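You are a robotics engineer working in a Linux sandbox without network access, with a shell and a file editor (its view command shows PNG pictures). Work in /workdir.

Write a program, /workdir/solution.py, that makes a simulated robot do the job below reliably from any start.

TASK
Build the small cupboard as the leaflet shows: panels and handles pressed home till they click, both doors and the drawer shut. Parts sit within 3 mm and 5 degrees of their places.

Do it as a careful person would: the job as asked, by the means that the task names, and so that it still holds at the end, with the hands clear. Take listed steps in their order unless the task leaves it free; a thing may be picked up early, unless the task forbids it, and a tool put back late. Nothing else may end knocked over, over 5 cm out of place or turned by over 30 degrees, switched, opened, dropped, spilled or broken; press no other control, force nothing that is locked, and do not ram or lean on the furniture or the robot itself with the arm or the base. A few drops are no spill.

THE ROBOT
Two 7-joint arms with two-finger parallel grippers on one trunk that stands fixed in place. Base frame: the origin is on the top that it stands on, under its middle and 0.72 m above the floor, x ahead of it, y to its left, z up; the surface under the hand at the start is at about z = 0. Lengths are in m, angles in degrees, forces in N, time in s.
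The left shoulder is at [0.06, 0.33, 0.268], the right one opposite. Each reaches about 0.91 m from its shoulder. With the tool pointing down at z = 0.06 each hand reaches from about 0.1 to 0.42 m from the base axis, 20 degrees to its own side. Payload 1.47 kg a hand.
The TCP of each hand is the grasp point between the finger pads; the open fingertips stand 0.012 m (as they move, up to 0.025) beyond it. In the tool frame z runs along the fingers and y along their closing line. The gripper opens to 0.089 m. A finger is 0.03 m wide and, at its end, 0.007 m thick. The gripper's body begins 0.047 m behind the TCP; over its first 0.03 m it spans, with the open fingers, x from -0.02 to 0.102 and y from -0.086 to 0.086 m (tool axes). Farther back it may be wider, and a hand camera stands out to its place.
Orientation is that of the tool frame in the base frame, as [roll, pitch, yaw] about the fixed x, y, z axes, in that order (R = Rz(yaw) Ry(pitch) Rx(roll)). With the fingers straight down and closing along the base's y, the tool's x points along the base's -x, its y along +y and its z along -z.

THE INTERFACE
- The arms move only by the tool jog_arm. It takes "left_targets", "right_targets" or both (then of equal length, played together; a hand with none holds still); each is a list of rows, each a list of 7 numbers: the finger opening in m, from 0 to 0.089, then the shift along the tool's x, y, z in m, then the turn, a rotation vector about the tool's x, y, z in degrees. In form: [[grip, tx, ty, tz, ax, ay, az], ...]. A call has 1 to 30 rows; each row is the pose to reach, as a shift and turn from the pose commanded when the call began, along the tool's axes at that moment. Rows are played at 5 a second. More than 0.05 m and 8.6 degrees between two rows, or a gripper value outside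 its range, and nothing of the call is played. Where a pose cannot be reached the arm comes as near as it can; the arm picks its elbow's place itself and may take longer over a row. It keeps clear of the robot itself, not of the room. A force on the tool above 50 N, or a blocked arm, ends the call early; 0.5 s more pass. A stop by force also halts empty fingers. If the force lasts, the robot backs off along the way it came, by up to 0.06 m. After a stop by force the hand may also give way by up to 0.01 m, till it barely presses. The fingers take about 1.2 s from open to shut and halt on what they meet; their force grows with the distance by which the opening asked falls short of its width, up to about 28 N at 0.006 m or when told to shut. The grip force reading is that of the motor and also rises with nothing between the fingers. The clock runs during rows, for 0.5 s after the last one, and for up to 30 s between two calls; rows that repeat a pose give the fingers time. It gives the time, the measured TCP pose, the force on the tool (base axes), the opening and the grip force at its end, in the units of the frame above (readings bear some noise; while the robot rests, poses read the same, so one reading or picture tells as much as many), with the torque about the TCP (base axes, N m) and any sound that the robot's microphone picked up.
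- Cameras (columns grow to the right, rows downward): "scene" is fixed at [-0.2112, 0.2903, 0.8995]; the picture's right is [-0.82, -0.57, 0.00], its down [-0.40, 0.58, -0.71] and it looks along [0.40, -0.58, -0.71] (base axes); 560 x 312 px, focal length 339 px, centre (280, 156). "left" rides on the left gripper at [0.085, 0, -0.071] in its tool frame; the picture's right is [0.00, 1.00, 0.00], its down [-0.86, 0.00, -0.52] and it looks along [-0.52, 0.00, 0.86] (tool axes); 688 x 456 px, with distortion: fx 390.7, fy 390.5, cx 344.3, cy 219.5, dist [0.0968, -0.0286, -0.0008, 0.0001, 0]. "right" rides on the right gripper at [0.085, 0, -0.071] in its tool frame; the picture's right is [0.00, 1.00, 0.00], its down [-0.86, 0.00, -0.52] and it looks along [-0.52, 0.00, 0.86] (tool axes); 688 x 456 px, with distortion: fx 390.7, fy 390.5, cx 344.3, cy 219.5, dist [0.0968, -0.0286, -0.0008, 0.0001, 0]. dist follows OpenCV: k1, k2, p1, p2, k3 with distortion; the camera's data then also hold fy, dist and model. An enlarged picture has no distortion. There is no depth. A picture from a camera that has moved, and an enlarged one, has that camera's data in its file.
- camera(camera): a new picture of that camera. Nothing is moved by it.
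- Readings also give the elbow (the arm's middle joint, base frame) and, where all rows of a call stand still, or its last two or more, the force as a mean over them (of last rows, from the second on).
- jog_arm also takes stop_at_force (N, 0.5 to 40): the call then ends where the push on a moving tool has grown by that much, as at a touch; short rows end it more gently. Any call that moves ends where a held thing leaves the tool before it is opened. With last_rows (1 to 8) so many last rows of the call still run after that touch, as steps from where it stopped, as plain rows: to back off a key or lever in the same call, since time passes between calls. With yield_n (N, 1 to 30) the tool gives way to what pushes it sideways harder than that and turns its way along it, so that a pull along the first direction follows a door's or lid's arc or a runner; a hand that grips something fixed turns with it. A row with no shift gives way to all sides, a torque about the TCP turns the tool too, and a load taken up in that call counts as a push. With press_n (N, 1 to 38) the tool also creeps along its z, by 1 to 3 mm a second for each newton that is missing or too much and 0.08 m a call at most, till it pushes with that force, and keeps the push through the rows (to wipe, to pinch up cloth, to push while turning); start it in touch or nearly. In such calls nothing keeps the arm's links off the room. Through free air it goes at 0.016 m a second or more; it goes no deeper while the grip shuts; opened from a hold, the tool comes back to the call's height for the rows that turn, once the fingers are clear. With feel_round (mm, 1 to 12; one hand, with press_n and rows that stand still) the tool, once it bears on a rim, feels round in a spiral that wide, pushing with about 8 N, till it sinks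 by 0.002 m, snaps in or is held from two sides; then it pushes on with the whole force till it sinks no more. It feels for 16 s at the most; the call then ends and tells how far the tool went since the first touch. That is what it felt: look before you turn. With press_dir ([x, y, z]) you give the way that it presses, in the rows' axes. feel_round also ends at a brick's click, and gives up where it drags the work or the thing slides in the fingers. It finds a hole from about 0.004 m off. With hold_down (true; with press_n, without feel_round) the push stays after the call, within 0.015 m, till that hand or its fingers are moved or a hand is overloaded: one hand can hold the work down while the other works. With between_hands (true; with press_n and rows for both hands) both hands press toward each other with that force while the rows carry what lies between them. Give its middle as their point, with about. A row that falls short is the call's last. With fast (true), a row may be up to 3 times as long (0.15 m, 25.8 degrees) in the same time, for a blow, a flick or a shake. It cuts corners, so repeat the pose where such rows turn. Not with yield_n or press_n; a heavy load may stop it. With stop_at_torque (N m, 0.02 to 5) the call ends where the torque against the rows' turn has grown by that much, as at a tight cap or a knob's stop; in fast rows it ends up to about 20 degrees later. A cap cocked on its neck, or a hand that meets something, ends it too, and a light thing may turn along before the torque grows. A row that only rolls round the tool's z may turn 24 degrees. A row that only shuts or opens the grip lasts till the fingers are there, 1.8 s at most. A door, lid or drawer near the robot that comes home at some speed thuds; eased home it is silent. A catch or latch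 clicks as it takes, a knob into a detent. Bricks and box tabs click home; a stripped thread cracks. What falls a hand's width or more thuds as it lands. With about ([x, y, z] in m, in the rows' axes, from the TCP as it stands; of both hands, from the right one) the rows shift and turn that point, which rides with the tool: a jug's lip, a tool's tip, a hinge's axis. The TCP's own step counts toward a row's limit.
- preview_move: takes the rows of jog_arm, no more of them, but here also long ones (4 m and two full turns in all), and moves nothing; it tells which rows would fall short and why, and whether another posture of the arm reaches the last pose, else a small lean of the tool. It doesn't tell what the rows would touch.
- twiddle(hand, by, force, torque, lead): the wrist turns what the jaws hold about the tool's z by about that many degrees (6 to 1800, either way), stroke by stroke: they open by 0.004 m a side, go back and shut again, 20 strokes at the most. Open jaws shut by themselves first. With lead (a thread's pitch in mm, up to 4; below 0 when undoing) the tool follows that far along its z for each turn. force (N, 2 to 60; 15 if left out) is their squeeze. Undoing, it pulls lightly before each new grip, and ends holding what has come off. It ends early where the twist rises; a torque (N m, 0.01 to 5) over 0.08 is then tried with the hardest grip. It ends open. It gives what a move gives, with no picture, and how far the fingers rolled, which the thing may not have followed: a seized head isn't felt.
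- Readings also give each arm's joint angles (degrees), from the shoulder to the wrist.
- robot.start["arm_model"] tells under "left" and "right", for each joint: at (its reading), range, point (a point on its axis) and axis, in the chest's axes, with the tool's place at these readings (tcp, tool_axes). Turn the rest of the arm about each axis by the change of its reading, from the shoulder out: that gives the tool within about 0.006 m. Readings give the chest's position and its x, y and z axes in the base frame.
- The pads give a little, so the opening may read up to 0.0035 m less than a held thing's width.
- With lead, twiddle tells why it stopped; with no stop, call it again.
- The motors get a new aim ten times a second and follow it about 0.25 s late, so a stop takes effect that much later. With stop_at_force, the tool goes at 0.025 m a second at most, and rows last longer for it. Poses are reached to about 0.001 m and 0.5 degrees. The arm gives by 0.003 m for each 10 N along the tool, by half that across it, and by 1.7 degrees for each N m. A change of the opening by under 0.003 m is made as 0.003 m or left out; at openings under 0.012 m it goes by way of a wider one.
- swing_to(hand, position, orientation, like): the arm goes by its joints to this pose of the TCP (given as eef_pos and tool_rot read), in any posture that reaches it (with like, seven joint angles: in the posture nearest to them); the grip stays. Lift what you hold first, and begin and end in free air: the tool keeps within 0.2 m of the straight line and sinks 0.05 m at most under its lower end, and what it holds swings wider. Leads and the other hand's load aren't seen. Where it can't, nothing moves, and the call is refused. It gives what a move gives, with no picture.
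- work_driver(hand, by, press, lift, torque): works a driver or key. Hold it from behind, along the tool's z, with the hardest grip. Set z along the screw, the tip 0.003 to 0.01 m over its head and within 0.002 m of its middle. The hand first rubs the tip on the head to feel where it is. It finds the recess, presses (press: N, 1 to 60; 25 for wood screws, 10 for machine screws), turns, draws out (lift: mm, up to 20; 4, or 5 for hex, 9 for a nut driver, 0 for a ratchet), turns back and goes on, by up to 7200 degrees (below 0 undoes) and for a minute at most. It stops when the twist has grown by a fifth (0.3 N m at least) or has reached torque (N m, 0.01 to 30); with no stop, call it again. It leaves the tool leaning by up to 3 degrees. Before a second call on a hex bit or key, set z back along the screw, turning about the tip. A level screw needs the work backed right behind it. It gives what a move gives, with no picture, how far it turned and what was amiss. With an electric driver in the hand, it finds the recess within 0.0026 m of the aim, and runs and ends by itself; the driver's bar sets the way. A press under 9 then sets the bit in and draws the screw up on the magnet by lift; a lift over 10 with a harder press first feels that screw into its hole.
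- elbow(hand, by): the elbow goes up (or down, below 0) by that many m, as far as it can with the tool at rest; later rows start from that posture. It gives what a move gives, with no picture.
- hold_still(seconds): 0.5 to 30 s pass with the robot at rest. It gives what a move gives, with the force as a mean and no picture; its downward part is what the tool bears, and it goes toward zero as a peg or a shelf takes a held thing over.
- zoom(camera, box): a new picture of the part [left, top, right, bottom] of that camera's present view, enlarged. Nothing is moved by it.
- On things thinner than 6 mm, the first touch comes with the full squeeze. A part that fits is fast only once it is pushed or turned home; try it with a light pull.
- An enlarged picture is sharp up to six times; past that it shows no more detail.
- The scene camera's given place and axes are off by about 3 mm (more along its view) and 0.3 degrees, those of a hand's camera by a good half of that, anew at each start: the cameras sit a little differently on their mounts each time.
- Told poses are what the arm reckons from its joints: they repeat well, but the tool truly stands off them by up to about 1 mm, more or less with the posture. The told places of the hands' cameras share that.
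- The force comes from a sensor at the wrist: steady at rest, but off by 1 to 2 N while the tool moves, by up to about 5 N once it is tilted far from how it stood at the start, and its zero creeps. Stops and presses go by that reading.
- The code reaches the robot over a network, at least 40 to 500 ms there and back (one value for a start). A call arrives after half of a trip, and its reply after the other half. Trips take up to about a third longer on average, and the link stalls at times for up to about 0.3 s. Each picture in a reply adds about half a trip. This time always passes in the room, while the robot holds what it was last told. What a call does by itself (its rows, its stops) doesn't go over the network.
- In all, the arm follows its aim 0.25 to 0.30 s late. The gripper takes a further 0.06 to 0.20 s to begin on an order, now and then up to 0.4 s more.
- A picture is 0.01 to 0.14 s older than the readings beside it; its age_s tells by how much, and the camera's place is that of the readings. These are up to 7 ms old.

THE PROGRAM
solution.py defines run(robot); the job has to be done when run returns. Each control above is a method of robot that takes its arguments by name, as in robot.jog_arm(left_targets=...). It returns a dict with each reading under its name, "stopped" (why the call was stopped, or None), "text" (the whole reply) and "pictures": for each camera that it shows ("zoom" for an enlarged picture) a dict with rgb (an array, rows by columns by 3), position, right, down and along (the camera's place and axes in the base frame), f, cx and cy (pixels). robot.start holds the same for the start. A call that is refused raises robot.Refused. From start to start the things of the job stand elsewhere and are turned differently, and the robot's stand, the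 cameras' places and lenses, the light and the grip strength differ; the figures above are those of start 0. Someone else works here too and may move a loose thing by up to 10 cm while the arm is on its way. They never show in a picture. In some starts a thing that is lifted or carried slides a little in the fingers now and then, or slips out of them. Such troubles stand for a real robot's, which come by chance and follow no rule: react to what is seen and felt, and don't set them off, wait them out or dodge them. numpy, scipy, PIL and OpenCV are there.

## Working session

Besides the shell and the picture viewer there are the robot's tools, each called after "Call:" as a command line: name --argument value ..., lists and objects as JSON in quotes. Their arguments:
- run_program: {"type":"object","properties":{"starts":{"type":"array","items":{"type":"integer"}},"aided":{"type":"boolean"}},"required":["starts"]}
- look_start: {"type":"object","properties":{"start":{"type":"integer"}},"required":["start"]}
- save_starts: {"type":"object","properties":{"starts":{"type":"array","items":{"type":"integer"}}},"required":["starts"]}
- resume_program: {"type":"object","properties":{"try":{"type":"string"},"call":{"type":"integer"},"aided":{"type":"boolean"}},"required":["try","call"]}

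Start 0 reads:
clock: 0.0
left_eef_pos: [0.4539, -0.0901, 0.288]
left_tool_rot: [180.0, 0.0, -180.0]
left_ft_force: [0.0, 0.0, 0.0]
left_torque: [0.0, 0.0, 0.0]
left_width: 0.0888
left_finger_force: 0.1
left_joint angles: [35.5, 20.3, 14.3, 81.4, -5.0, 78.9, -130.1]
left_elbow: [0.1741, 0.233, 0.5249]
right_eef_pos: [0.0682, -0.7304, 0.2912]
right_tool_rot: [180.0, 0.0, 180.0]
right_ft_force: [0.0, 0.0, 0.0]
right_torque: [0.0, 0.0, 0.0]
right_width: 0.0888
right_finger_force: 0.1
right_joint angles: [-87.7, -15.1, -1.0, 122.2, -0.3, 72.9, 91.4]
right_elbow: [0.0581, -0.3049, 0.5648]
chest position: [-0.0001, -0.0001, 0.268]
chest axes: [[1.0, 0.0, 0.0], [0.0, 1.0, 0.0], [0.0, 0.0, 1.0]]
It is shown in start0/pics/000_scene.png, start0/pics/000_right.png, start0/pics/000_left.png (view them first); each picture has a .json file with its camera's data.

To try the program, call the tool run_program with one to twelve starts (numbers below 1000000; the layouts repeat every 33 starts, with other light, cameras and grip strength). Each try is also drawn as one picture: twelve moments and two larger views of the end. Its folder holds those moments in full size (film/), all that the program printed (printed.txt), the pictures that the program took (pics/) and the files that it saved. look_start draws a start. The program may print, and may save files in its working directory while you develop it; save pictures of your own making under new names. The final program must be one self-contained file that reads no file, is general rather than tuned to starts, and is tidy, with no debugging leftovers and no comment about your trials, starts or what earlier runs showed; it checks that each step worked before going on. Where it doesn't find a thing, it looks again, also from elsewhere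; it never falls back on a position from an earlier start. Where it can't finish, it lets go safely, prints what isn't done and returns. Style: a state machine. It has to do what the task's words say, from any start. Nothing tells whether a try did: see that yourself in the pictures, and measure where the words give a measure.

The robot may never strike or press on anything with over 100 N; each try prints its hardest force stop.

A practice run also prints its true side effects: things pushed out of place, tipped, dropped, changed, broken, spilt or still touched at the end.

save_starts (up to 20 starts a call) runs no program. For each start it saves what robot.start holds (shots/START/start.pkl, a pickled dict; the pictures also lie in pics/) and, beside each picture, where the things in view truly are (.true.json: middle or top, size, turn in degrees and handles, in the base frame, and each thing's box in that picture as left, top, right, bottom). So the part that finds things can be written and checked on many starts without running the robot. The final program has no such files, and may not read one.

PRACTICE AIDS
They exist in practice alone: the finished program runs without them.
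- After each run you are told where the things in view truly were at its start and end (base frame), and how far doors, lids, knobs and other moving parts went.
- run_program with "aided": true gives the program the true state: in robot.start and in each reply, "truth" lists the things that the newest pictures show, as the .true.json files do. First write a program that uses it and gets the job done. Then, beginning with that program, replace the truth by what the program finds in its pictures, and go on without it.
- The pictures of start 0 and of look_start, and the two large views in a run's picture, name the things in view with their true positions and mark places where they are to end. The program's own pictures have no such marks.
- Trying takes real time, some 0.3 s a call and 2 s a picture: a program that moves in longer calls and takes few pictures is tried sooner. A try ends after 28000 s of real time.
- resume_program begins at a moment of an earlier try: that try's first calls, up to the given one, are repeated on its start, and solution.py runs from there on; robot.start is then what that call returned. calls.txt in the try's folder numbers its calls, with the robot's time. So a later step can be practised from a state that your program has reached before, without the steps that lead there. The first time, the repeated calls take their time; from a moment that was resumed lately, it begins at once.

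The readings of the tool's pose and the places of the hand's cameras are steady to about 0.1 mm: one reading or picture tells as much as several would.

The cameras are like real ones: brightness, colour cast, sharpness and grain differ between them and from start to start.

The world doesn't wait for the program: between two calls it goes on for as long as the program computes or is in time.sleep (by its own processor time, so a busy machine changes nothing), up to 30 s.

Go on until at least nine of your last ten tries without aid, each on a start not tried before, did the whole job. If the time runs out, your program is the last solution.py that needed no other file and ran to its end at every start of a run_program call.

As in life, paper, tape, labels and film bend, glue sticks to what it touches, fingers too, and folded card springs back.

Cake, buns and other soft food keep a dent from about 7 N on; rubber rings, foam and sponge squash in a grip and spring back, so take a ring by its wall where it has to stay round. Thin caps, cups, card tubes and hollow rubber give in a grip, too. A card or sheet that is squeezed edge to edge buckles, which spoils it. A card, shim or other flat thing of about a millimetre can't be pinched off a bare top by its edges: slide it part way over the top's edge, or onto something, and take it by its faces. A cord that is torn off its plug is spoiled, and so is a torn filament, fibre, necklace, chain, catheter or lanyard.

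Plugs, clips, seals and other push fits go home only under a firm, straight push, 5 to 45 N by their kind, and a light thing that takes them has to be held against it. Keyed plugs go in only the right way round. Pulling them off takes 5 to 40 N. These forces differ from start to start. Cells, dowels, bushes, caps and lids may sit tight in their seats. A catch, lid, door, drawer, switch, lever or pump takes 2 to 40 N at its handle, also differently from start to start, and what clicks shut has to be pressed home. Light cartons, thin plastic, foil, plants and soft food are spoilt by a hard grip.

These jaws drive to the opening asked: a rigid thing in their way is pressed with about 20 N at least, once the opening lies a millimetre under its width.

```bash
cd /workdir; ls -laR . | head -50; cat start0/pics/*.json; nproc; free -g; python3 -c "import cv2, scipy, numpy; print(cv2.__version__, scipy.__version__, numpy.__version__)"; python3 --version
```

```text
.:
total 16
drwxr-xr-x  4 agent agent 4096 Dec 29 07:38 .
drwxr-xr-x 22 root  root  4096 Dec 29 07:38 ..
drwxr-xr-x  2 agent agent 4096 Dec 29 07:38 pics
drwxr-xr-x  3 agent agent 4096 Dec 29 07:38 start0

./pics:
total 8
drwxr-xr-x 2 agent agent 4096 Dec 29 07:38 .
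drwxr-xr-x 4 agent agent 4096 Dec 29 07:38 ..

./start0:
total 12
drwxr-xr-x 3 agent agent 4096 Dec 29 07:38 .
drwxr-xr-x 4 agent agent 4096 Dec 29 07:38 ..
drwxr-xr-x 2 agent agent 4096 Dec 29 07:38 pics

./start0/pics:
total 1044
drwxr-xr-x 2 agent agent   4096 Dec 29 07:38 .
drwxr-xr-x 3 agent agent   4096 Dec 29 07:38 ..
-rw-r--r-- 1 agent agent    273 Jan  1  1970 000_left.json
-rw-r--r-- 1 agent agent 415623 Jan  1  1970 000_left.png
-rw-r--r-- 1 agent agent    275 Jan  1  1970 000_right.json
-rw-r--r-- 1 agent agent 352564 Jan  1  1970 000_right.png
-rw-r--r-- 1 agent agent    199 Jan  1  1970 000_scene.json
-rw-r--r-- 1 agent agent 273763 Jan  1  1970 000_scene.png
{"position": [0.3686, -0.0905, 0.3585], "right": [0.0003, 1.0, 0.0], "down": [0.8556, -0.0003, 0.5176], "along": [0.5176, -0.0002, -0.8556], "f": 390.7, "cx": 344.3, "cy": 219.5, "fy": 390.5, "dist": [0.0968, -0.0286, -0.0008, 0.0001, 0], "model": "radial", "age_s": 0.044}{"position": [-0.0178, -0.7305, 0.3613], "right": [-0.0009, 1.0, 0.0007], "down": [0.8559, 0.0004, 0.5172], "along": [0.5172, 0.0011, -0.8559], "f": 390.7, "cx": 344.3, "cy": 219.5, "fy": 390.5, "dist": [0.0968, -0.0286, -0.0008, 0.0001, 0], "model": "radial", "age_s": 0.02}{"position": [-0.2112, 0.2903, 0.8995], "right": [-0.8208, -0.5712, 0.0], "down": [-0.404, 0.5806, -0.7069], "along": [0.4037, -0.5802, -0.7073], "f": 339.0, "cx": 280.0, "cy": 156.0, "age_s": 0.019}2
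               total        used        free      shared  buff/cache   available
Mem:               3           0           3           0           0           3
Swap:              0           0           0
4.12.0 1.16.1 2.3.5
Python 3.13.15
```

View /workdir/start0/pics/000_scene.png

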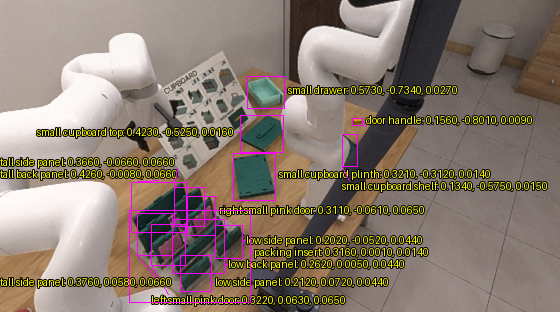

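View /workdir/start0/pics/000_right.png

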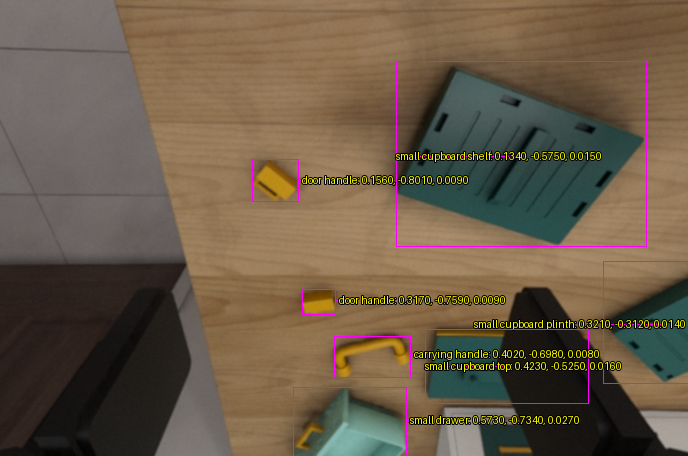

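View /workdir/start0/pics/000_left.png

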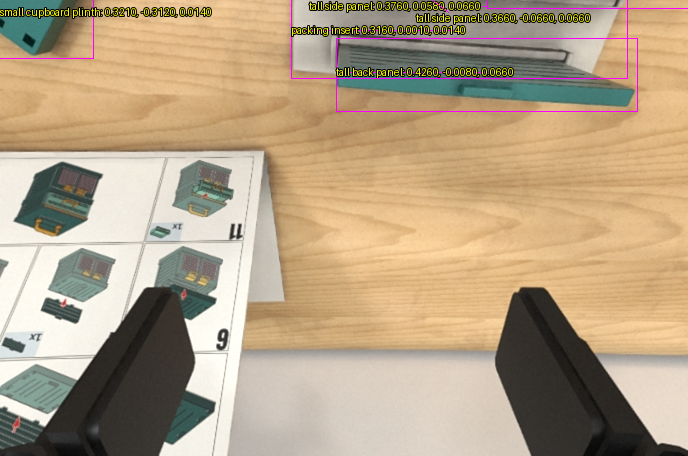

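Call:
save_starts --starts '[0,1,2,3,4,5,6,7,8,9,10,11,12,13,14,15,16,17,18,19]'

```text
shots/0: start.pkl, pics/000_scene.true.json, pics/000_right.true.json, pics/000_left.true.json
shots/1: start.pkl, pics/000_scene.true.json, pics/000_right.true.json, pics/000_left.true.json
shots/2: start.pkl, pics/000_scene.true.json, pics/000_right.true.json, pics/000_left.true.json
shots/3: start.pkl, pics/000_scene.true.json, pics/000_right.true.json, pics/000_left.true.json
shots/4: start.pkl, pics/000_scene.true.json, pics/000_right.true.json, pics/000_left.true.json
shots/5: start.pkl, pics/000_scene.true.json, pics/000_right.true.json, pics/000_left.true.json
shots/6: start.pkl, pics/000_scene.true.json, pics/000_right.true.json, pics/000_left.true.json
shots/7: start.pkl, pics/000_scene.true.json, pics/000_right.true.json, pics/000_left.true.json
shots/8: start.pkl, pics/000_scene.true.json, pics/000_right.true.json, pics/000_left.true.json
shots/9: start.pkl, pics/000_scene.true.json, pics/000_right.true.json, pics/000_left.true.json
shots/10: start.pkl, pics/000_scene.true.json, pics/000_right.true.json, pics/000_left.true.json
shots/11: start.pkl, pics/000_scene.true.json, pics/000_right.true.json, pics/000_left.true.json
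shots/12: start.pkl, pics/000_scene.true.json, pics/000_right.true.json, pics/000_left.true.json
shots/13: start.pkl, pics/000_scene.true.json, pics/000_right.true.json, pics/000_left.true.json
shots/14: start.pkl, pics/000_scene.true.json, pics/000_right.true.json, pics/000_left.true.json
shots/15: start.pkl, pics/000_scene.true.json, pics/000_right.true.json, pics/000_left.true.json
shots/16: start.pkl, pics/000_scene.true.json, pics/000_right.true.json, pics/000_left.true.json
shots/17: start.pkl, pics/000_scene.true.json, pics/000_right.true.json, pics/000_left.true.json
shots/18: start.pkl, pics/000_scene.true.json, pics/000_right.true.json, pics/000_left.true.json
shots/19: start.pkl, pics/000_scene.true.json, pics/000_right.true.json, pics/000_left.true.json
```

```bash
cd /workdir; ls -R . | head -60
```

```text
.:
pics
shots
start0

./pics:

./shots:
0
1
10
11
12
13
14
15
16
17
18
19
2
3
4
5
6
7
8
9

./shots/0:
pics
start.pkl

./shots/0/pics:
000_left.json
000_left.png
000_left.true.json
000_right.json
000_right.png
000_right.true.json
000_scene.json
000_scene.png
000_scene.true.json

./shots/1:
pics
start.pkl

./shots/1/pics:
000_left.json
000_left.png
000_left.true.json
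000_right.json
000_right.png
000_right.true.json
000_scene.json
000_scene.png
000_scene.true.json

./shots/10:
```

```bash
cd /workdir; cat shots/0/pics/000_scene.true.json; echo; cat shots/0/pics/000_right.true.json; echo; python3 -c "
import pickle, pprint
d=pickle.load(open('shots/0/start.pkl','rb'))
for k,v in d.items():
    if k=='pictures':
        for c,p in v.items(): print(c,{a:(b if a!='rgb' else b.shape) for a,b in p.items()})
    else: print(k,':',v)
"
```

```text
{"time_s": 0.0, "things": [{"name": "small cupboard plinth", "centre": [0.321, -0.312, 0.014], "size": [0.18, 0.12, 0.027], "yaw": 137.0, "tilt": 0, "foot_top_z": [0.0, 0.027], "box": [233, 153, 275, 200]}, {"name": "left small pink door", "centre": [0.322, 0.063, 0.065], "size": [0.084, 0.01, 0.115], "yaw": -95.0, "tilt": 0, "foot_top_z": [0.008, 0.123], "box": [151, 224, 185, 265]}, {"name": "right small pink door", "centre": [0.311, -0.061, 0.065], "size": [0.084, 0.01, 0.115], "yaw": -95.0, "tilt": 0, "foot_top_z": [0.008, 0.123], "box": [187, 196, 215, 235]}, {"name": "small drawer", "centre": [0.573, -0.734, 0.027], "size": [0.174, 0.124, 0.054], "yaw": -27.0, "tilt": 0, "foot_top_z": [0.0, 0.054], "box": [247, 76, 284, 108]}, {"name": "tall back panel", "centre": [0.426, -0.008, 0.066], "size": [0.174, 0.01, 0.116], "yaw": -95.0, "tilt": 0, "foot_top_z": [0.008, 0.124], "box": [131, 182, 186, 232]}, {"name": "tall side panel", "centre": [0.376, 0.058, 0.066], "size": [0.01, 0.091, 0.116], "yaw": 175.0, "tilt": 0, "foot_top_z": [0.008, 0.124], "box": [137, 213, 172, 255]}, {"name": "tall side panel", "centre": [0.366, -0.066, 0.066], "size": [0.01, 0.091, 0.116], "yaw": 175.0, "tilt": 0, "foot_top_z": [0.008, 0.124], "box": [174, 187, 204, 226]}, {"name": "door handle", "centre": [0.156, -0.801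, 0.009], "size": [0.036, 0.032, 0.018], "yaw": 47.0, "tilt": 0, "foot_top_z": [0.0, 0.018], "box": [352, 118, 362, 125]}, {"name": "door handle", "centre": [0.317, -0.759, 0.009], "size": [0.036, 0.032, 0.018], "yaw": 101.0, "tilt": 0, "foot_top_z": [0.0, 0.018]}, {"name": "small cupboard shelf", "centre": [0.134, -0.575, 0.015], "size": [0.18, 0.12, 0.03], "yaw": 70.0, "tilt": 0, "foot_top_z": [0.0, 0.03], "box": [342, 134, 357, 166]}, {"name": "low back panel", "centre": [0.262, 0.005, 0.044], "size": [0.174, 0.01, 0.071], "yaw": -95.0, "tilt": 0, "foot_top_z": [0.008, 0.079], "box": [172, 219, 224, 273]}, {"name": "low side panel", "centre": [0.212, 0.072, 0.044], "size": [0.01, 0.091, 0.071], "yaw": 175.0, "tilt": 0, "foot_top_z": [0.008, 0.079], "box": [180, 255, 211, 291]}, {"name": "low side panel", "centre": [0.202, -0.052, 0.044], "size": [0.01, 0.091, 0.071], "yaw": 175.0, "tilt": 0, "foot_top_z": [0.008, 0.079], "box": [215, 225, 242, 258]}, {"name": "small cupboard top", "centre": [0.423, -0.525, 0.016], "size": [0.18, 0.12, 0.032], "yaw": -90.0, "tilt": 0, "foot_top_z": [0.0, 0.032], "box": [240, 115, 283, 152]}, {"name": "carrying handle", "centre": [0.402, -0.698, 0.008], "size": [0.098, 0.018, 0.04], "yaw": -72.0, "tilt": 97, "foot_top_z": [-0.003, 0.02]}, {"name": "packing insert", "centre": [0.316, 0.001, 0.014], "size": [0.25, 0.26, 0.027], "yaw": -95.0, "tilt": 0, "foot_top_z": [0.0, 0.027], "box": [129, 210, 250, 302]}]}
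{"time_s": 0.0, "things": [{"name": "small cupboard plinth", "centre": [0.321, -0.312, 0.014], "size": [0.18, 0.12, 0.027], "yaw": 137.0, "tilt": 0, "foot_top_z": [0.0, 0.027], "box": [603, 261, 719, 383]}, {"name": "left small pink door", "centre": [0.322, 0.063, 0.065], "size": [0.084, 0.01, 0.115], "yaw": -95.0, "tilt": 0, "foot_top_z": [0.008, 0.123]}, {"name": "right small pink door", "centre": [0.311, -0.061, 0.065], "size": [0.084, 0.01, 0.115], "yaw": -95.0, "tilt": 0, "foot_top_z": [0.008, 0.123]}, {"name": "small drawer", "centre": [0.573, -0.734, 0.027], "size": [0.174, 0.124, 0.054], "yaw": -27.0, "tilt": 0, "foot_top_z": [0.0, 0.054], "box": [293, 387, 406, 458]}, {"name": "tall back panel", "centre": [0.426, -0.008, 0.066], "size": [0.174, 0.01, 0.116], "yaw": -95.0, "tilt": 0, "foot_top_z": [0.008, 0.124]}, {"name": "tall side panel", "centre": [0.376, 0.058, 0.066], "size": [0.01, 0.091, 0.116], "yaw": 175.0, "tilt": 0, "foot_top_z": [0.008, 0.124]}, {"name": "tall side panel", "centre": [0.366, -0.066, 0.066], "size": [0.01, 0.091, 0.116], "yaw": 175.0, "tilt": 0, "foot_top_z": [0.008, 0.124]}, {"name": "door handle", "centre": [0.156, -0.801, 0.009], "size": [0.036, 0.032, 0.018], "yaw": 47.0, "tilt": 0, "foot_top_z": [0.0, 0.018], "box": [252, 159, 298, 201]}, {"name": "door handle", "centre": [0.317, -0.759, 0.009], "size": [0.036, 0.032, 0.018], "yaw": 101.0, "tilt": 0, "foot_top_z": [0.0, 0.018], "box": [302, 289, 335, 314]}, {"name": "small cupboard shelf", "centre": [0.134, -0.575, 0.015], "size": [0.18, 0.12, 0.03], "yaw": 70.0, "tilt": 0, "foot_top_z": [0.0, 0.03], "box": [396, 61, 646, 246]}, {"name": "low back panel", "centre": [0.262, 0.005, 0.044], "size": [0.174, 0.01, 0.071], "yaw": -95.0, "tilt": 0, "foot_top_z": [0.008, 0.079]}, {"name":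 "low side panel", "centre": [0.212, 0.072, 0.044], "size": [0.01, 0.091, 0.071], "yaw": 175.0, "tilt": 0, "foot_top_z": [0.008, 0.079]}, {"name": "low side panel", "centre": [0.202, -0.052, 0.044], "size": [0.01, 0.091, 0.071], "yaw": 175.0, "tilt": 0, "foot_top_z": [0.008, 0.079]}, {"name": "small cupboard top", "centre": [0.423, -0.525, 0.016], "size": [0.18, 0.12, 0.032], "yaw": -90.0, "tilt": 0, "foot_top_z": [0.0, 0.032], "box": [425, 329, 588, 403]}, {"name": "carrying handle", "centre": [0.402, -0.698, 0.008], "size": [0.098, 0.018, 0.04], "yaw": -72.0, "tilt": 97, "foot_top_z": [-0.003, 0.02], "box": [334, 336, 410, 377]}, {"name": "packing insert", "centre": [0.316, 0.001, 0.014], "size": [0.25, 0.26, 0.027], "yaw": -95.0, "tilt": 0, "foot_top_z": [0.0, 0.027]}]}
stopped : None
text : clock: 0.0
left_eef_pos: [0.4539, -0.0901, 0.288]
left_tool_rot: [180.0, 0.0, -180.0]
left_ft_force: [0.0, 0.0, 0.0]
left_torque: [0.0, 0.0, 0.0]
left_width: 0.0888
left_finger_force: 0.1
left_joint angles: [35.5, 20.3, 14.3, 81.4, -5.0, 78.9, -130.1]
left_elbow: [0.1741, 0.233, 0.5249]
right_eef_pos: [0.0682, -0.7304, 0.2912]
right_tool_rot: [180.0, 0.0, 180.0]
right_ft_force: [0.0, 0.0, 0.0]
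right_torque: [0.0, 0.0, 0.0]
right_width: 0.0888
right_finger_force: 0.1
right_joint angles: [-87.7, -15.1, -1.0, 122.2, -0.3, 72.9, 91.4]
right_elbow: [0.0581, -0.3049, 0.5648]
chest position: [-0.0001, -0.0001, 0.268]
chest axes: [[1.0, 0.0, 0.0], [0.0, 1.0, 0.0], [0.0, 0.0, 1.0]]
clock : 0.0
left_eef_pos : [0.4539, -0.0901, 0.288]
left_tool_rot : [180.0, 0.0, -180.0]
left_ft_force : [0.0, 0.0, 0.0]
left_torque : [0.0, 0.0, 0.0]
left_width : 0.0888
left_finger_force : 0.1
left_joint angles : [35.5, 20.3, 14.3, 81.4, -5.0, 78.9, -130.1]
left_elbow : [0.1741, 0.233, 0.5249]
right_eef_pos : [0.0682, -0.7304, 0.2912]
right_tool_rot : [180.0, 0.0, 180.0]
right_ft_force : [0.0, 0.0, 0.0]
right_torque : [0.0, 0.0, 0.0]
right_width : 0.0888
right_finger_force : 0.1
right_joint angles : [-87.7, -15.1, -1.0, 122.2, -0.3, 72.9, 91.4]
right_elbow : [0.0581, -0.3049, 0.5648]
chest position : [-0.0001, -0.0001, 0.268]
chest axes : [[1.0, 0.0, 0.0], [0.0, 1.0, 0.0], [0.0, 0.0, 1.0]]
scene {'position': array([-0.2112,  0.2903,  0.8995]), 'right': array([-0.8208, -0.5712,  0.    ]), 'down': array([-0.404 ,  0.5806, -0.7069]), 'along': array([ 0.4037, -0.5802, -0.7073]), 'f': 339.0, 'cx': 280.0, 'cy': 156.0, 'age_s': 0.019, 'rgb': (312, 560, 3)}
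right {'position': array([-0.0178, -0.7305,  0.3613]), 'right': array([-9.e-04,  1.e+00,  7.e-04]), 'down': array([8.559e-01, 4.000e-04, 5.172e-01]), 'along': array([ 0.5172,  0.0011, -0.8559]), 'f': 390.7, 'cx': 344.3, 'cy': 219.5, 'fy': 390.5, 'dist': array([ 0.0968, -0.0286, -0.0008,  0.0001,  0.    ]), 'model': 'radial', 'age_s': 0.02, 'rgb': (456, 688, 3)}
left {'position': array([ 0.3686, -0.0905,  0.3585]), 'right': array([3.e-04, 1.e+00, 0.e+00]), 'down': array([ 8.556e-01, -3.000e-04,  5.176e-01]), 'along': array([ 5.176e-01, -2.000e-04, -8.556e-01]), 'f': 390.7, 'cx': 344.3, 'cy': 219.5, 'fy': 390.5, 'dist': array([ 0.0968, -0.0286, -0.0008,  0.0001,  0.    ]), 'model': 'radial', 'age_s': 0.044, 'rgb': (456, 688, 3)}
arm_model : {'left': {'at': [35.54, 20.32, 14.32, 81.42, -5.03, 78.87, -130.07], 'range': [[-175.0, 175.0], [-116.0, 118.0], [-175.0, 175.0], [-3.0, 181.0], [-175.0, 175.0], [-95.0, 178.0], [-175.0, 175.0]], 'point': [[0.06, 0.33, 0.0], [0.06, 0.33, 0.0], [0.1428, 0.2709, 0.2748], [0.1741, 0.2326, 0.2571], [0.4049, -0.0319, 0.2669], [0.4049, -0.0319, 0.2669], [0.4538, -0.0901, 0.1699]], 'axis': [[0.0, 0.0, -1.0], [0.5813, 0.8137, 0.0], [-0.2826, 0.2019, -0.9378], [0.752, 0.6535, -0.0859], [-0.631, 0.7515, 0.1928], [0.7658, 0.643, 0.0002], [-0.0004, 0.0001, 1.0]], 'slides': [False, False, False, False, False, False, False], 'tcp': [0.4539, -0.0901, 0.0201], 'tool_axes': [[-1.0, 0.0008, -0.0004], [0.0008, 1.0, -0.0001], [0.0004, -0.0001, -1.0]]}, 'right': {'at': [-87.71, -15.07, -0.98, 122.17, -0.3, 72.93, 91.39], 'range': [[-175.0, 175.0], [-116.0, 118.0], [-175.0, 175.0], [-3.0, 181.0], [-175.0, 175.0], [-95.0, 178.0], [-175.0, 175.0]], 'point': [[0.06, -0.33, 0.0], [0.06, -0.33, 0.0], [0.057, -0.2539, 0.283], [0.0581, -0.3046, 0.2966], [0.0664, -0.6546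, 0.27], [0.0664, -0.6546, 0.27], [0.0682, -0.7305, 0.1729]], 'axis': [[0.0, 0.0, 1.0], [0.9992, 0.0399, 0.0], [-0.0104, 0.2598, 0.9656], [0.9997, 0.0234, 0.0045], [0.0237, -0.9555, -0.294], [0.9997, 0.0249, -0.0005], [-0.0005, 0.0006, -1.0]], 'slides': [False, False, False, False, False, False, False], 'tcp': [0.0682, -0.7304, 0.0231], 'tool_axes': [[-1.0, -0.0006, 0.0005], [-0.0006, 1.0, 0.0006], [-0.0005, 0.0006, -1.0]]}}
```

Call:
save_starts --starts '[20,21,22,23,24,25,26,27,28,29,30,31,32,33,34,35,66]'

```text
shots/20: start.pkl, pics/000_scene.true.json, pics/000_right.true.json, pics/000_left.true.json
shots/21: start.pkl, pics/000_scene.true.json, pics/000_right.true.json, pics/000_left.true.json
shots/22: start.pkl, pics/000_scene.true.json, pics/000_right.true.json, pics/000_left.true.json
shots/23: start.pkl, pics/000_scene.true.json, pics/000_right.true.json, pics/000_left.true.json
shots/24: start.pkl, pics/000_scene.true.json, pics/000_right.true.json, pics/000_left.true.json
shots/25: start.pkl, pics/000_scene.true.json, pics/000_right.true.json, pics/000_left.true.json
shots/26: start.pkl, pics/000_scene.true.json, pics/000_right.true.json, pics/000_left.true.json
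shots/27: start.pkl, pics/000_scene.true.json, pics/000_right.true.json, pics/000_left.true.json
shots/28: start.pkl, pics/000_scene.true.json, pics/000_right.true.json, pics/000_left.true.json
shots/29: start.pkl, pics/000_scene.true.json, pics/000_right.true.json, pics/000_left.true.json
shots/30: start.pkl, pics/000_scene.true.json, pics/000_right.true.json, pics/000_left.true.json
shots/31: start.pkl, pics/000_scene.true.json, pics/000_right.true.json, pics/000_left.true.json
shots/32: start.pkl, pics/000_scene.true.json, pics/000_right.true.json, pics/000_left.true.json
shots/33: start.pkl, pics/000_scene.true.json, pics/000_right.true.json, pics/000_left.true.json
shots/34: start.pkl, pics/000_scene.true.json, pics/000_right.true.json, pics/000_left.true.json
shots/35: start.pkl, pics/000_scene.true.json, pics/000_right.true.json, pics/000_left.true.json
shots/66: start.pkl, pics/000_scene.true.json, pics/000_right.true.json, pics/000_left.true.json
```

```bash
cd /workdir; mkdir -p dev; cat > dev/layouts.py <<'E'
import json, pickle, numpy as np, cv2
def truth(s):
    T={}
    for c in ['scene','right','left']:
        th=json.load(open(f'shots/{s}/pics/000_{c}.true.json'))['things']
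        for t in th:
            T[(t['name'],tuple(t['centre']))]=t
    return list(T.values())
if __name__=='__main__':
  ims=[]
  for s in list(range(36)):
    T=truth(s)
    d=pickle.load(open(f'shots/{s}/start.pkl','rb'))
    im=np.full((330,400,3),255,np.uint8)
    P=lambda x,y:(int(200-y*200),int(230-x*200))
    cv2.putText(im,str(s),(5,20),0,0.6,(0,0,0),2)
    cv2.circle(im,P(0,0),4,(0,0,0),-1)
    for y in(.33,-.33): cv2.circle(im,P(0.06,y),10,(0,0,0),1)
    for h in ['left','right']: cv2.drawMarker(im,P(*d[h+'_eef_pos'][:2]),(0,0,255) if h=='left' else (255,0,0))
    cv2.drawMarker(im,P(*d['pictures']['scene']['position'][:2]),(0,150,0),cv2.MARKER_DIAMOND)
    for t in T:
        a=np.radians(t['yaw']);u=np.array([np.cos(a),np.sin(a)]);v=np.array([-u[1],u[0]]);c=np.array(t['centre'][:2]);sx,sy=t['size'][:2]
        pts=np.array([P(*(c+u*i*sx/2+v*j*sy/2)) for i,j in[(1,1),(1,-1),(-1,-1),(-1,1)]])
        col={'small cupboard plinth':(0,0,255),'small cupboard shelf':(0,160,0),'small cupboard top':(255,0,0),'small drawer':(200,200,0)}.get(t['name'],(0,150,255) if 'handle' in t['name'] else (90,90,90))
        cv2.polylines(im,[pts],True,col,1)
        if t['size'][1]>0.1: cv2.line(im,P(*c),P(*(c-v*sy/2)),col,2)
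    ims.append(im)
    print(s,len(T),d['left_eef_pos'],d['right_eef_pos'],d['chest position'],d['pictures']['scene']['position'], sorted(set(t['name'] for t in T if 'door' in t['name'] and 'handle' not in t['name'])))
  for k in range(3):
    cv2.imwrite(f'dev/lay{k}.png',np.vstack([np.hstack(ims[k*12+r*4:k*12+r*4+4]) for r in range(3)]))
E
python3 dev/layouts.py
```

```text
0 16 [0.4539, -0.0901, 0.288] [0.0682, -0.7304, 0.2912] [-0.0001, -0.0001, 0.268] [-0.2112  0.2903  0.8995] ['left small pink door', 'right small pink door']
1 16 [0.4621, -0.0295, 0.3315] [0.0684, -0.73, 0.2631] [0.0, 0.0001, 0.268] [ 0.0693 -0.2525  1.1801] ['left small pink door', 'right small pink door']
2 16 [0.4002, 0.2336, 0.2703] [0.4454, -0.1261, 0.2638] [-0.0002, -0.0, 0.2681] [-0.1187 -0.6698  1.3218] ['left small pink door', 'right small pink door']
3 16 [0.3901, -0.0349, 0.3285] [0.1853, -0.7103, 0.289] [0.0001, 0.0, 0.268] [-0.5846  0.4128  0.9311] ['left small pink door', 'right small pink door']
4 16 [0.4506, 0.4694, 0.2688] [0.4963, -0.0127, 0.2944] [0.0, 0.0002, 0.2679] [-0.0079  0.0812  1.175 ] ['left small pink door', 'right small pink door']
5 16 [0.4616, 0.0427, 0.3468] [0.3298, -0.2109, 0.3529] [-0.0001, -0.0, 0.2679] [ 0.0297 -0.022   1.1022] ['left small pink door', 'right small pink door']
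6 16 [0.3889, -0.0449, 0.2929] [0.069, -0.7303, 0.3528] [-0.0001, 0.0001, 0.268] [-0.6731  0.7096  1.2985] ['left small pink door', 'right small pink door']
7 16 [0.3879, 0.2525, 0.3299] [0.3841, -0.0755, 0.3022] [0.0001, -0.0, 0.268] [-0.1003  0.0573  1.1335] ['left small pink door', 'right small pink door']
8 16 [0.5366, 0.0387, 0.313] [0.3734, -0.3597, 0.3139] [0.0, -0.0, 0.2679] [-0.0665 -0.0212  1.5163] ['left small pink door', 'right small pink door']
9 16 [0.4622, -0.0253, 0.3181] [0.0682, -0.7306, 0.3437] [-0.0001, -0.0001, 0.268] [-0.0087 -0.4028  1.1722] ['left small pink door', 'right small pink door']
10 15 [0.387, -0.0579, 0.2989] [0.4345, -0.4711, 0.2745] [-0.0002, -0.0001, 0.2681] [-0.0621 -1.3714  0.8983] ['left small pink door', 'right small pink door']
11 16 [0.5098, -0.0114, 0.2743] [0.1861, -0.7103, 0.2631] [0.0, -0.0001, 0.2679] [-0.0551  0.2251  0.9716] ['left small pink door', 'right small pink door']
12 15 [0.4598, 0.0541, 0.2485] [0.4426, -0.4595, 0.2887] [0.0002, 0.0, 0.268] [ 0.0666 -0.2965  1.1864] ['left small pink door', 'right small pink door']
13 16 [0.3821, 0.2603, 0.3108] [0.3839, -0.0776, 0.3471] [0.0001, 0.0001, 0.2681] [ 0.0075 -0.8517  0.5787] ['left small pink door', 'right small pink door']
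14 16 [0.4487, 0.1142, 0.2527] [0.3945, -0.2927, 0.2934] [0.0, 0.0001, 0.2679] [-0.0907 -0.1518  1.1535] ['left small pink door', 'right small pink door']
15 16 [0.3884, -0.0504, 0.2988] [0.0682, -0.7301, 0.2769] [0.0001, -0.0001, 0.2681] [-0.6364  0.4696  1.4837] ['left small pink door', 'right small pink door']
16 15 [0.4628, -0.0144, 0.2573] [0.0681, -0.73, 0.2436] [0.0, 0.0, 0.2679] [ 0.0324 -0.9008  1.0085] ['left small pink door', 'right small pink door']
17 16 [0.3855, -0.0691, 0.3398] [0.3801, -0.516, 0.3275] [-0.0, 0.0001, 0.268] [ 0.0515 -0.4143  1.1596] ['left small pink door', 'right small pink door']
18 16 [0.4545, -0.0874, 0.2677] [0.0683, -0.7302, 0.3246] [0.0001, -0.0002, 0.268] [-0.2622 -0.2682  1.5209] ['left small pink door', 'right small pink door']
19 16 [0.3858, -0.0663, 0.3027] [0.186, -0.7102, 0.2438] [-0.0001, -0.0, 0.2679] [ 0.1014 -0.08    1.1753] ['left small pink door', 'right small pink door']
20 14 [0.4626, -0.0042, 0.3311] [0.0685, -0.7304, 0.3527] [0.0001, 0.0001, 0.2679] [-0.1098 -1.0446  1.2831] ['left small pink door', 'right small pink door']
21 16 [0.3893, 0.0396, 0.3049] [0.4711, -0.3656, 0.2579] [-0.0001, 0.0003, 0.2679] [-0.318  -0.7161  1.2964] ['left small pink door', 'right small pink door']
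22 16 [0.3737, 0.2729, 0.3209] [0.4497, -0.1084, 0.2791] [0.0001, 0.0002, 0.268] [0.0383 0.9497 0.4989] ['left small pink door', 'right small pink door']
23 16 [0.386, -0.0661, 0.3219] [0.1867, -0.7101, 0.3527] [0.0, -0.0001, 0.268] [-0.1653  0.257   0.9442] ['left small pink door', 'right small pink door']
24 16 [0.3806, 0.0946, 0.3092] [0.4123, -0.2104, 0.3004] [-0.0001, 0.0001, 0.268] [-0.02   -0.1656  1.1797] ['left small pink door', 'right small pink door']
25 16 [0.3884, 0.2519, 0.2901] [0.3799, -0.0967, 0.3288] [0.0001, 0.0, 0.268] [0.042  0.0845 1.1462] ['left small pink door', 'right small pink door']
26 16 [0.4428, 0.1343, 0.2852] [0.4359, -0.1561, 0.2871] [-0.0001, 0.0, 0.2679] [ 0.0085 -0.1224  1.1049] ['left small pink door', 'right small pink door']
27 16 [0.3866, -0.0626, 0.3085] [0.1859, -0.7105, 0.3004] [0.0002, 0.0002, 0.268] [ 0.1035 -0.1587  1.0891] ['left small pink door', 'right small pink door']
28 16 [0.4477, 0.1174, 0.2697] [0.4157, -0.3347, 0.2548] [-0.0, -0.0002, 0.2681] [-0.0032 -0.2099  1.1145] ['left small pink door', 'right small pink door']
29 16 [0.4628, -0.0213, 0.2844] [0.0682, -0.7301, 0.3001] [0.0, 0.0001, 0.2682] [-0.5947  0.4568  1.605 ] ['left small pink door', 'right small pink door']
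30 15 [0.353, 0.2993, 0.3272] [0.3761, -0.1093, 0.3376] [-0.0003, -0.0002, 0.268] [0.1005 0.9323 0.6707] ['left small pink door', 'right small pink door']
31 16 [0.3903, 0.4149, 0.3137] [0.3896, -0.0396, 0.3223] [-0.0001, -0.0001, 0.2682] [-0.2561  0.6208  0.7878] ['left small pink door', 'right small pink door']
32 16 [0.3946, 0.2411, 0.2998] [0.3882, -0.05, 0.2791] [0.0, 0.0001, 0.268] [-0.0156  1.0158  0.3665] ['left small pink door', 'right small pink door']
33 16 [0.4557, -0.0825, 0.305] [0.0686, -0.7304, 0.2857] [0.0001, 0.0, 0.268] [-0.1789 -0.4302  1.5389] ['left small pink door', 'right small pink door']
34 16 [0.455, -0.0849, 0.2628] [0.3747, -0.5199, 0.3412] [-0.0, 0.0001, 0.2681] [-0.2631  0.433   1.1681] ['left small pink door', 'right small pink door']
35 16 [0.4509, 0.3616, 0.2693] [0.4563, -0.0789, 0.2786] [0.0, 0.0001, 0.2679] [-0.4787  1.5864  0.697 ] ['left small pink door', 'right small pink door']
```

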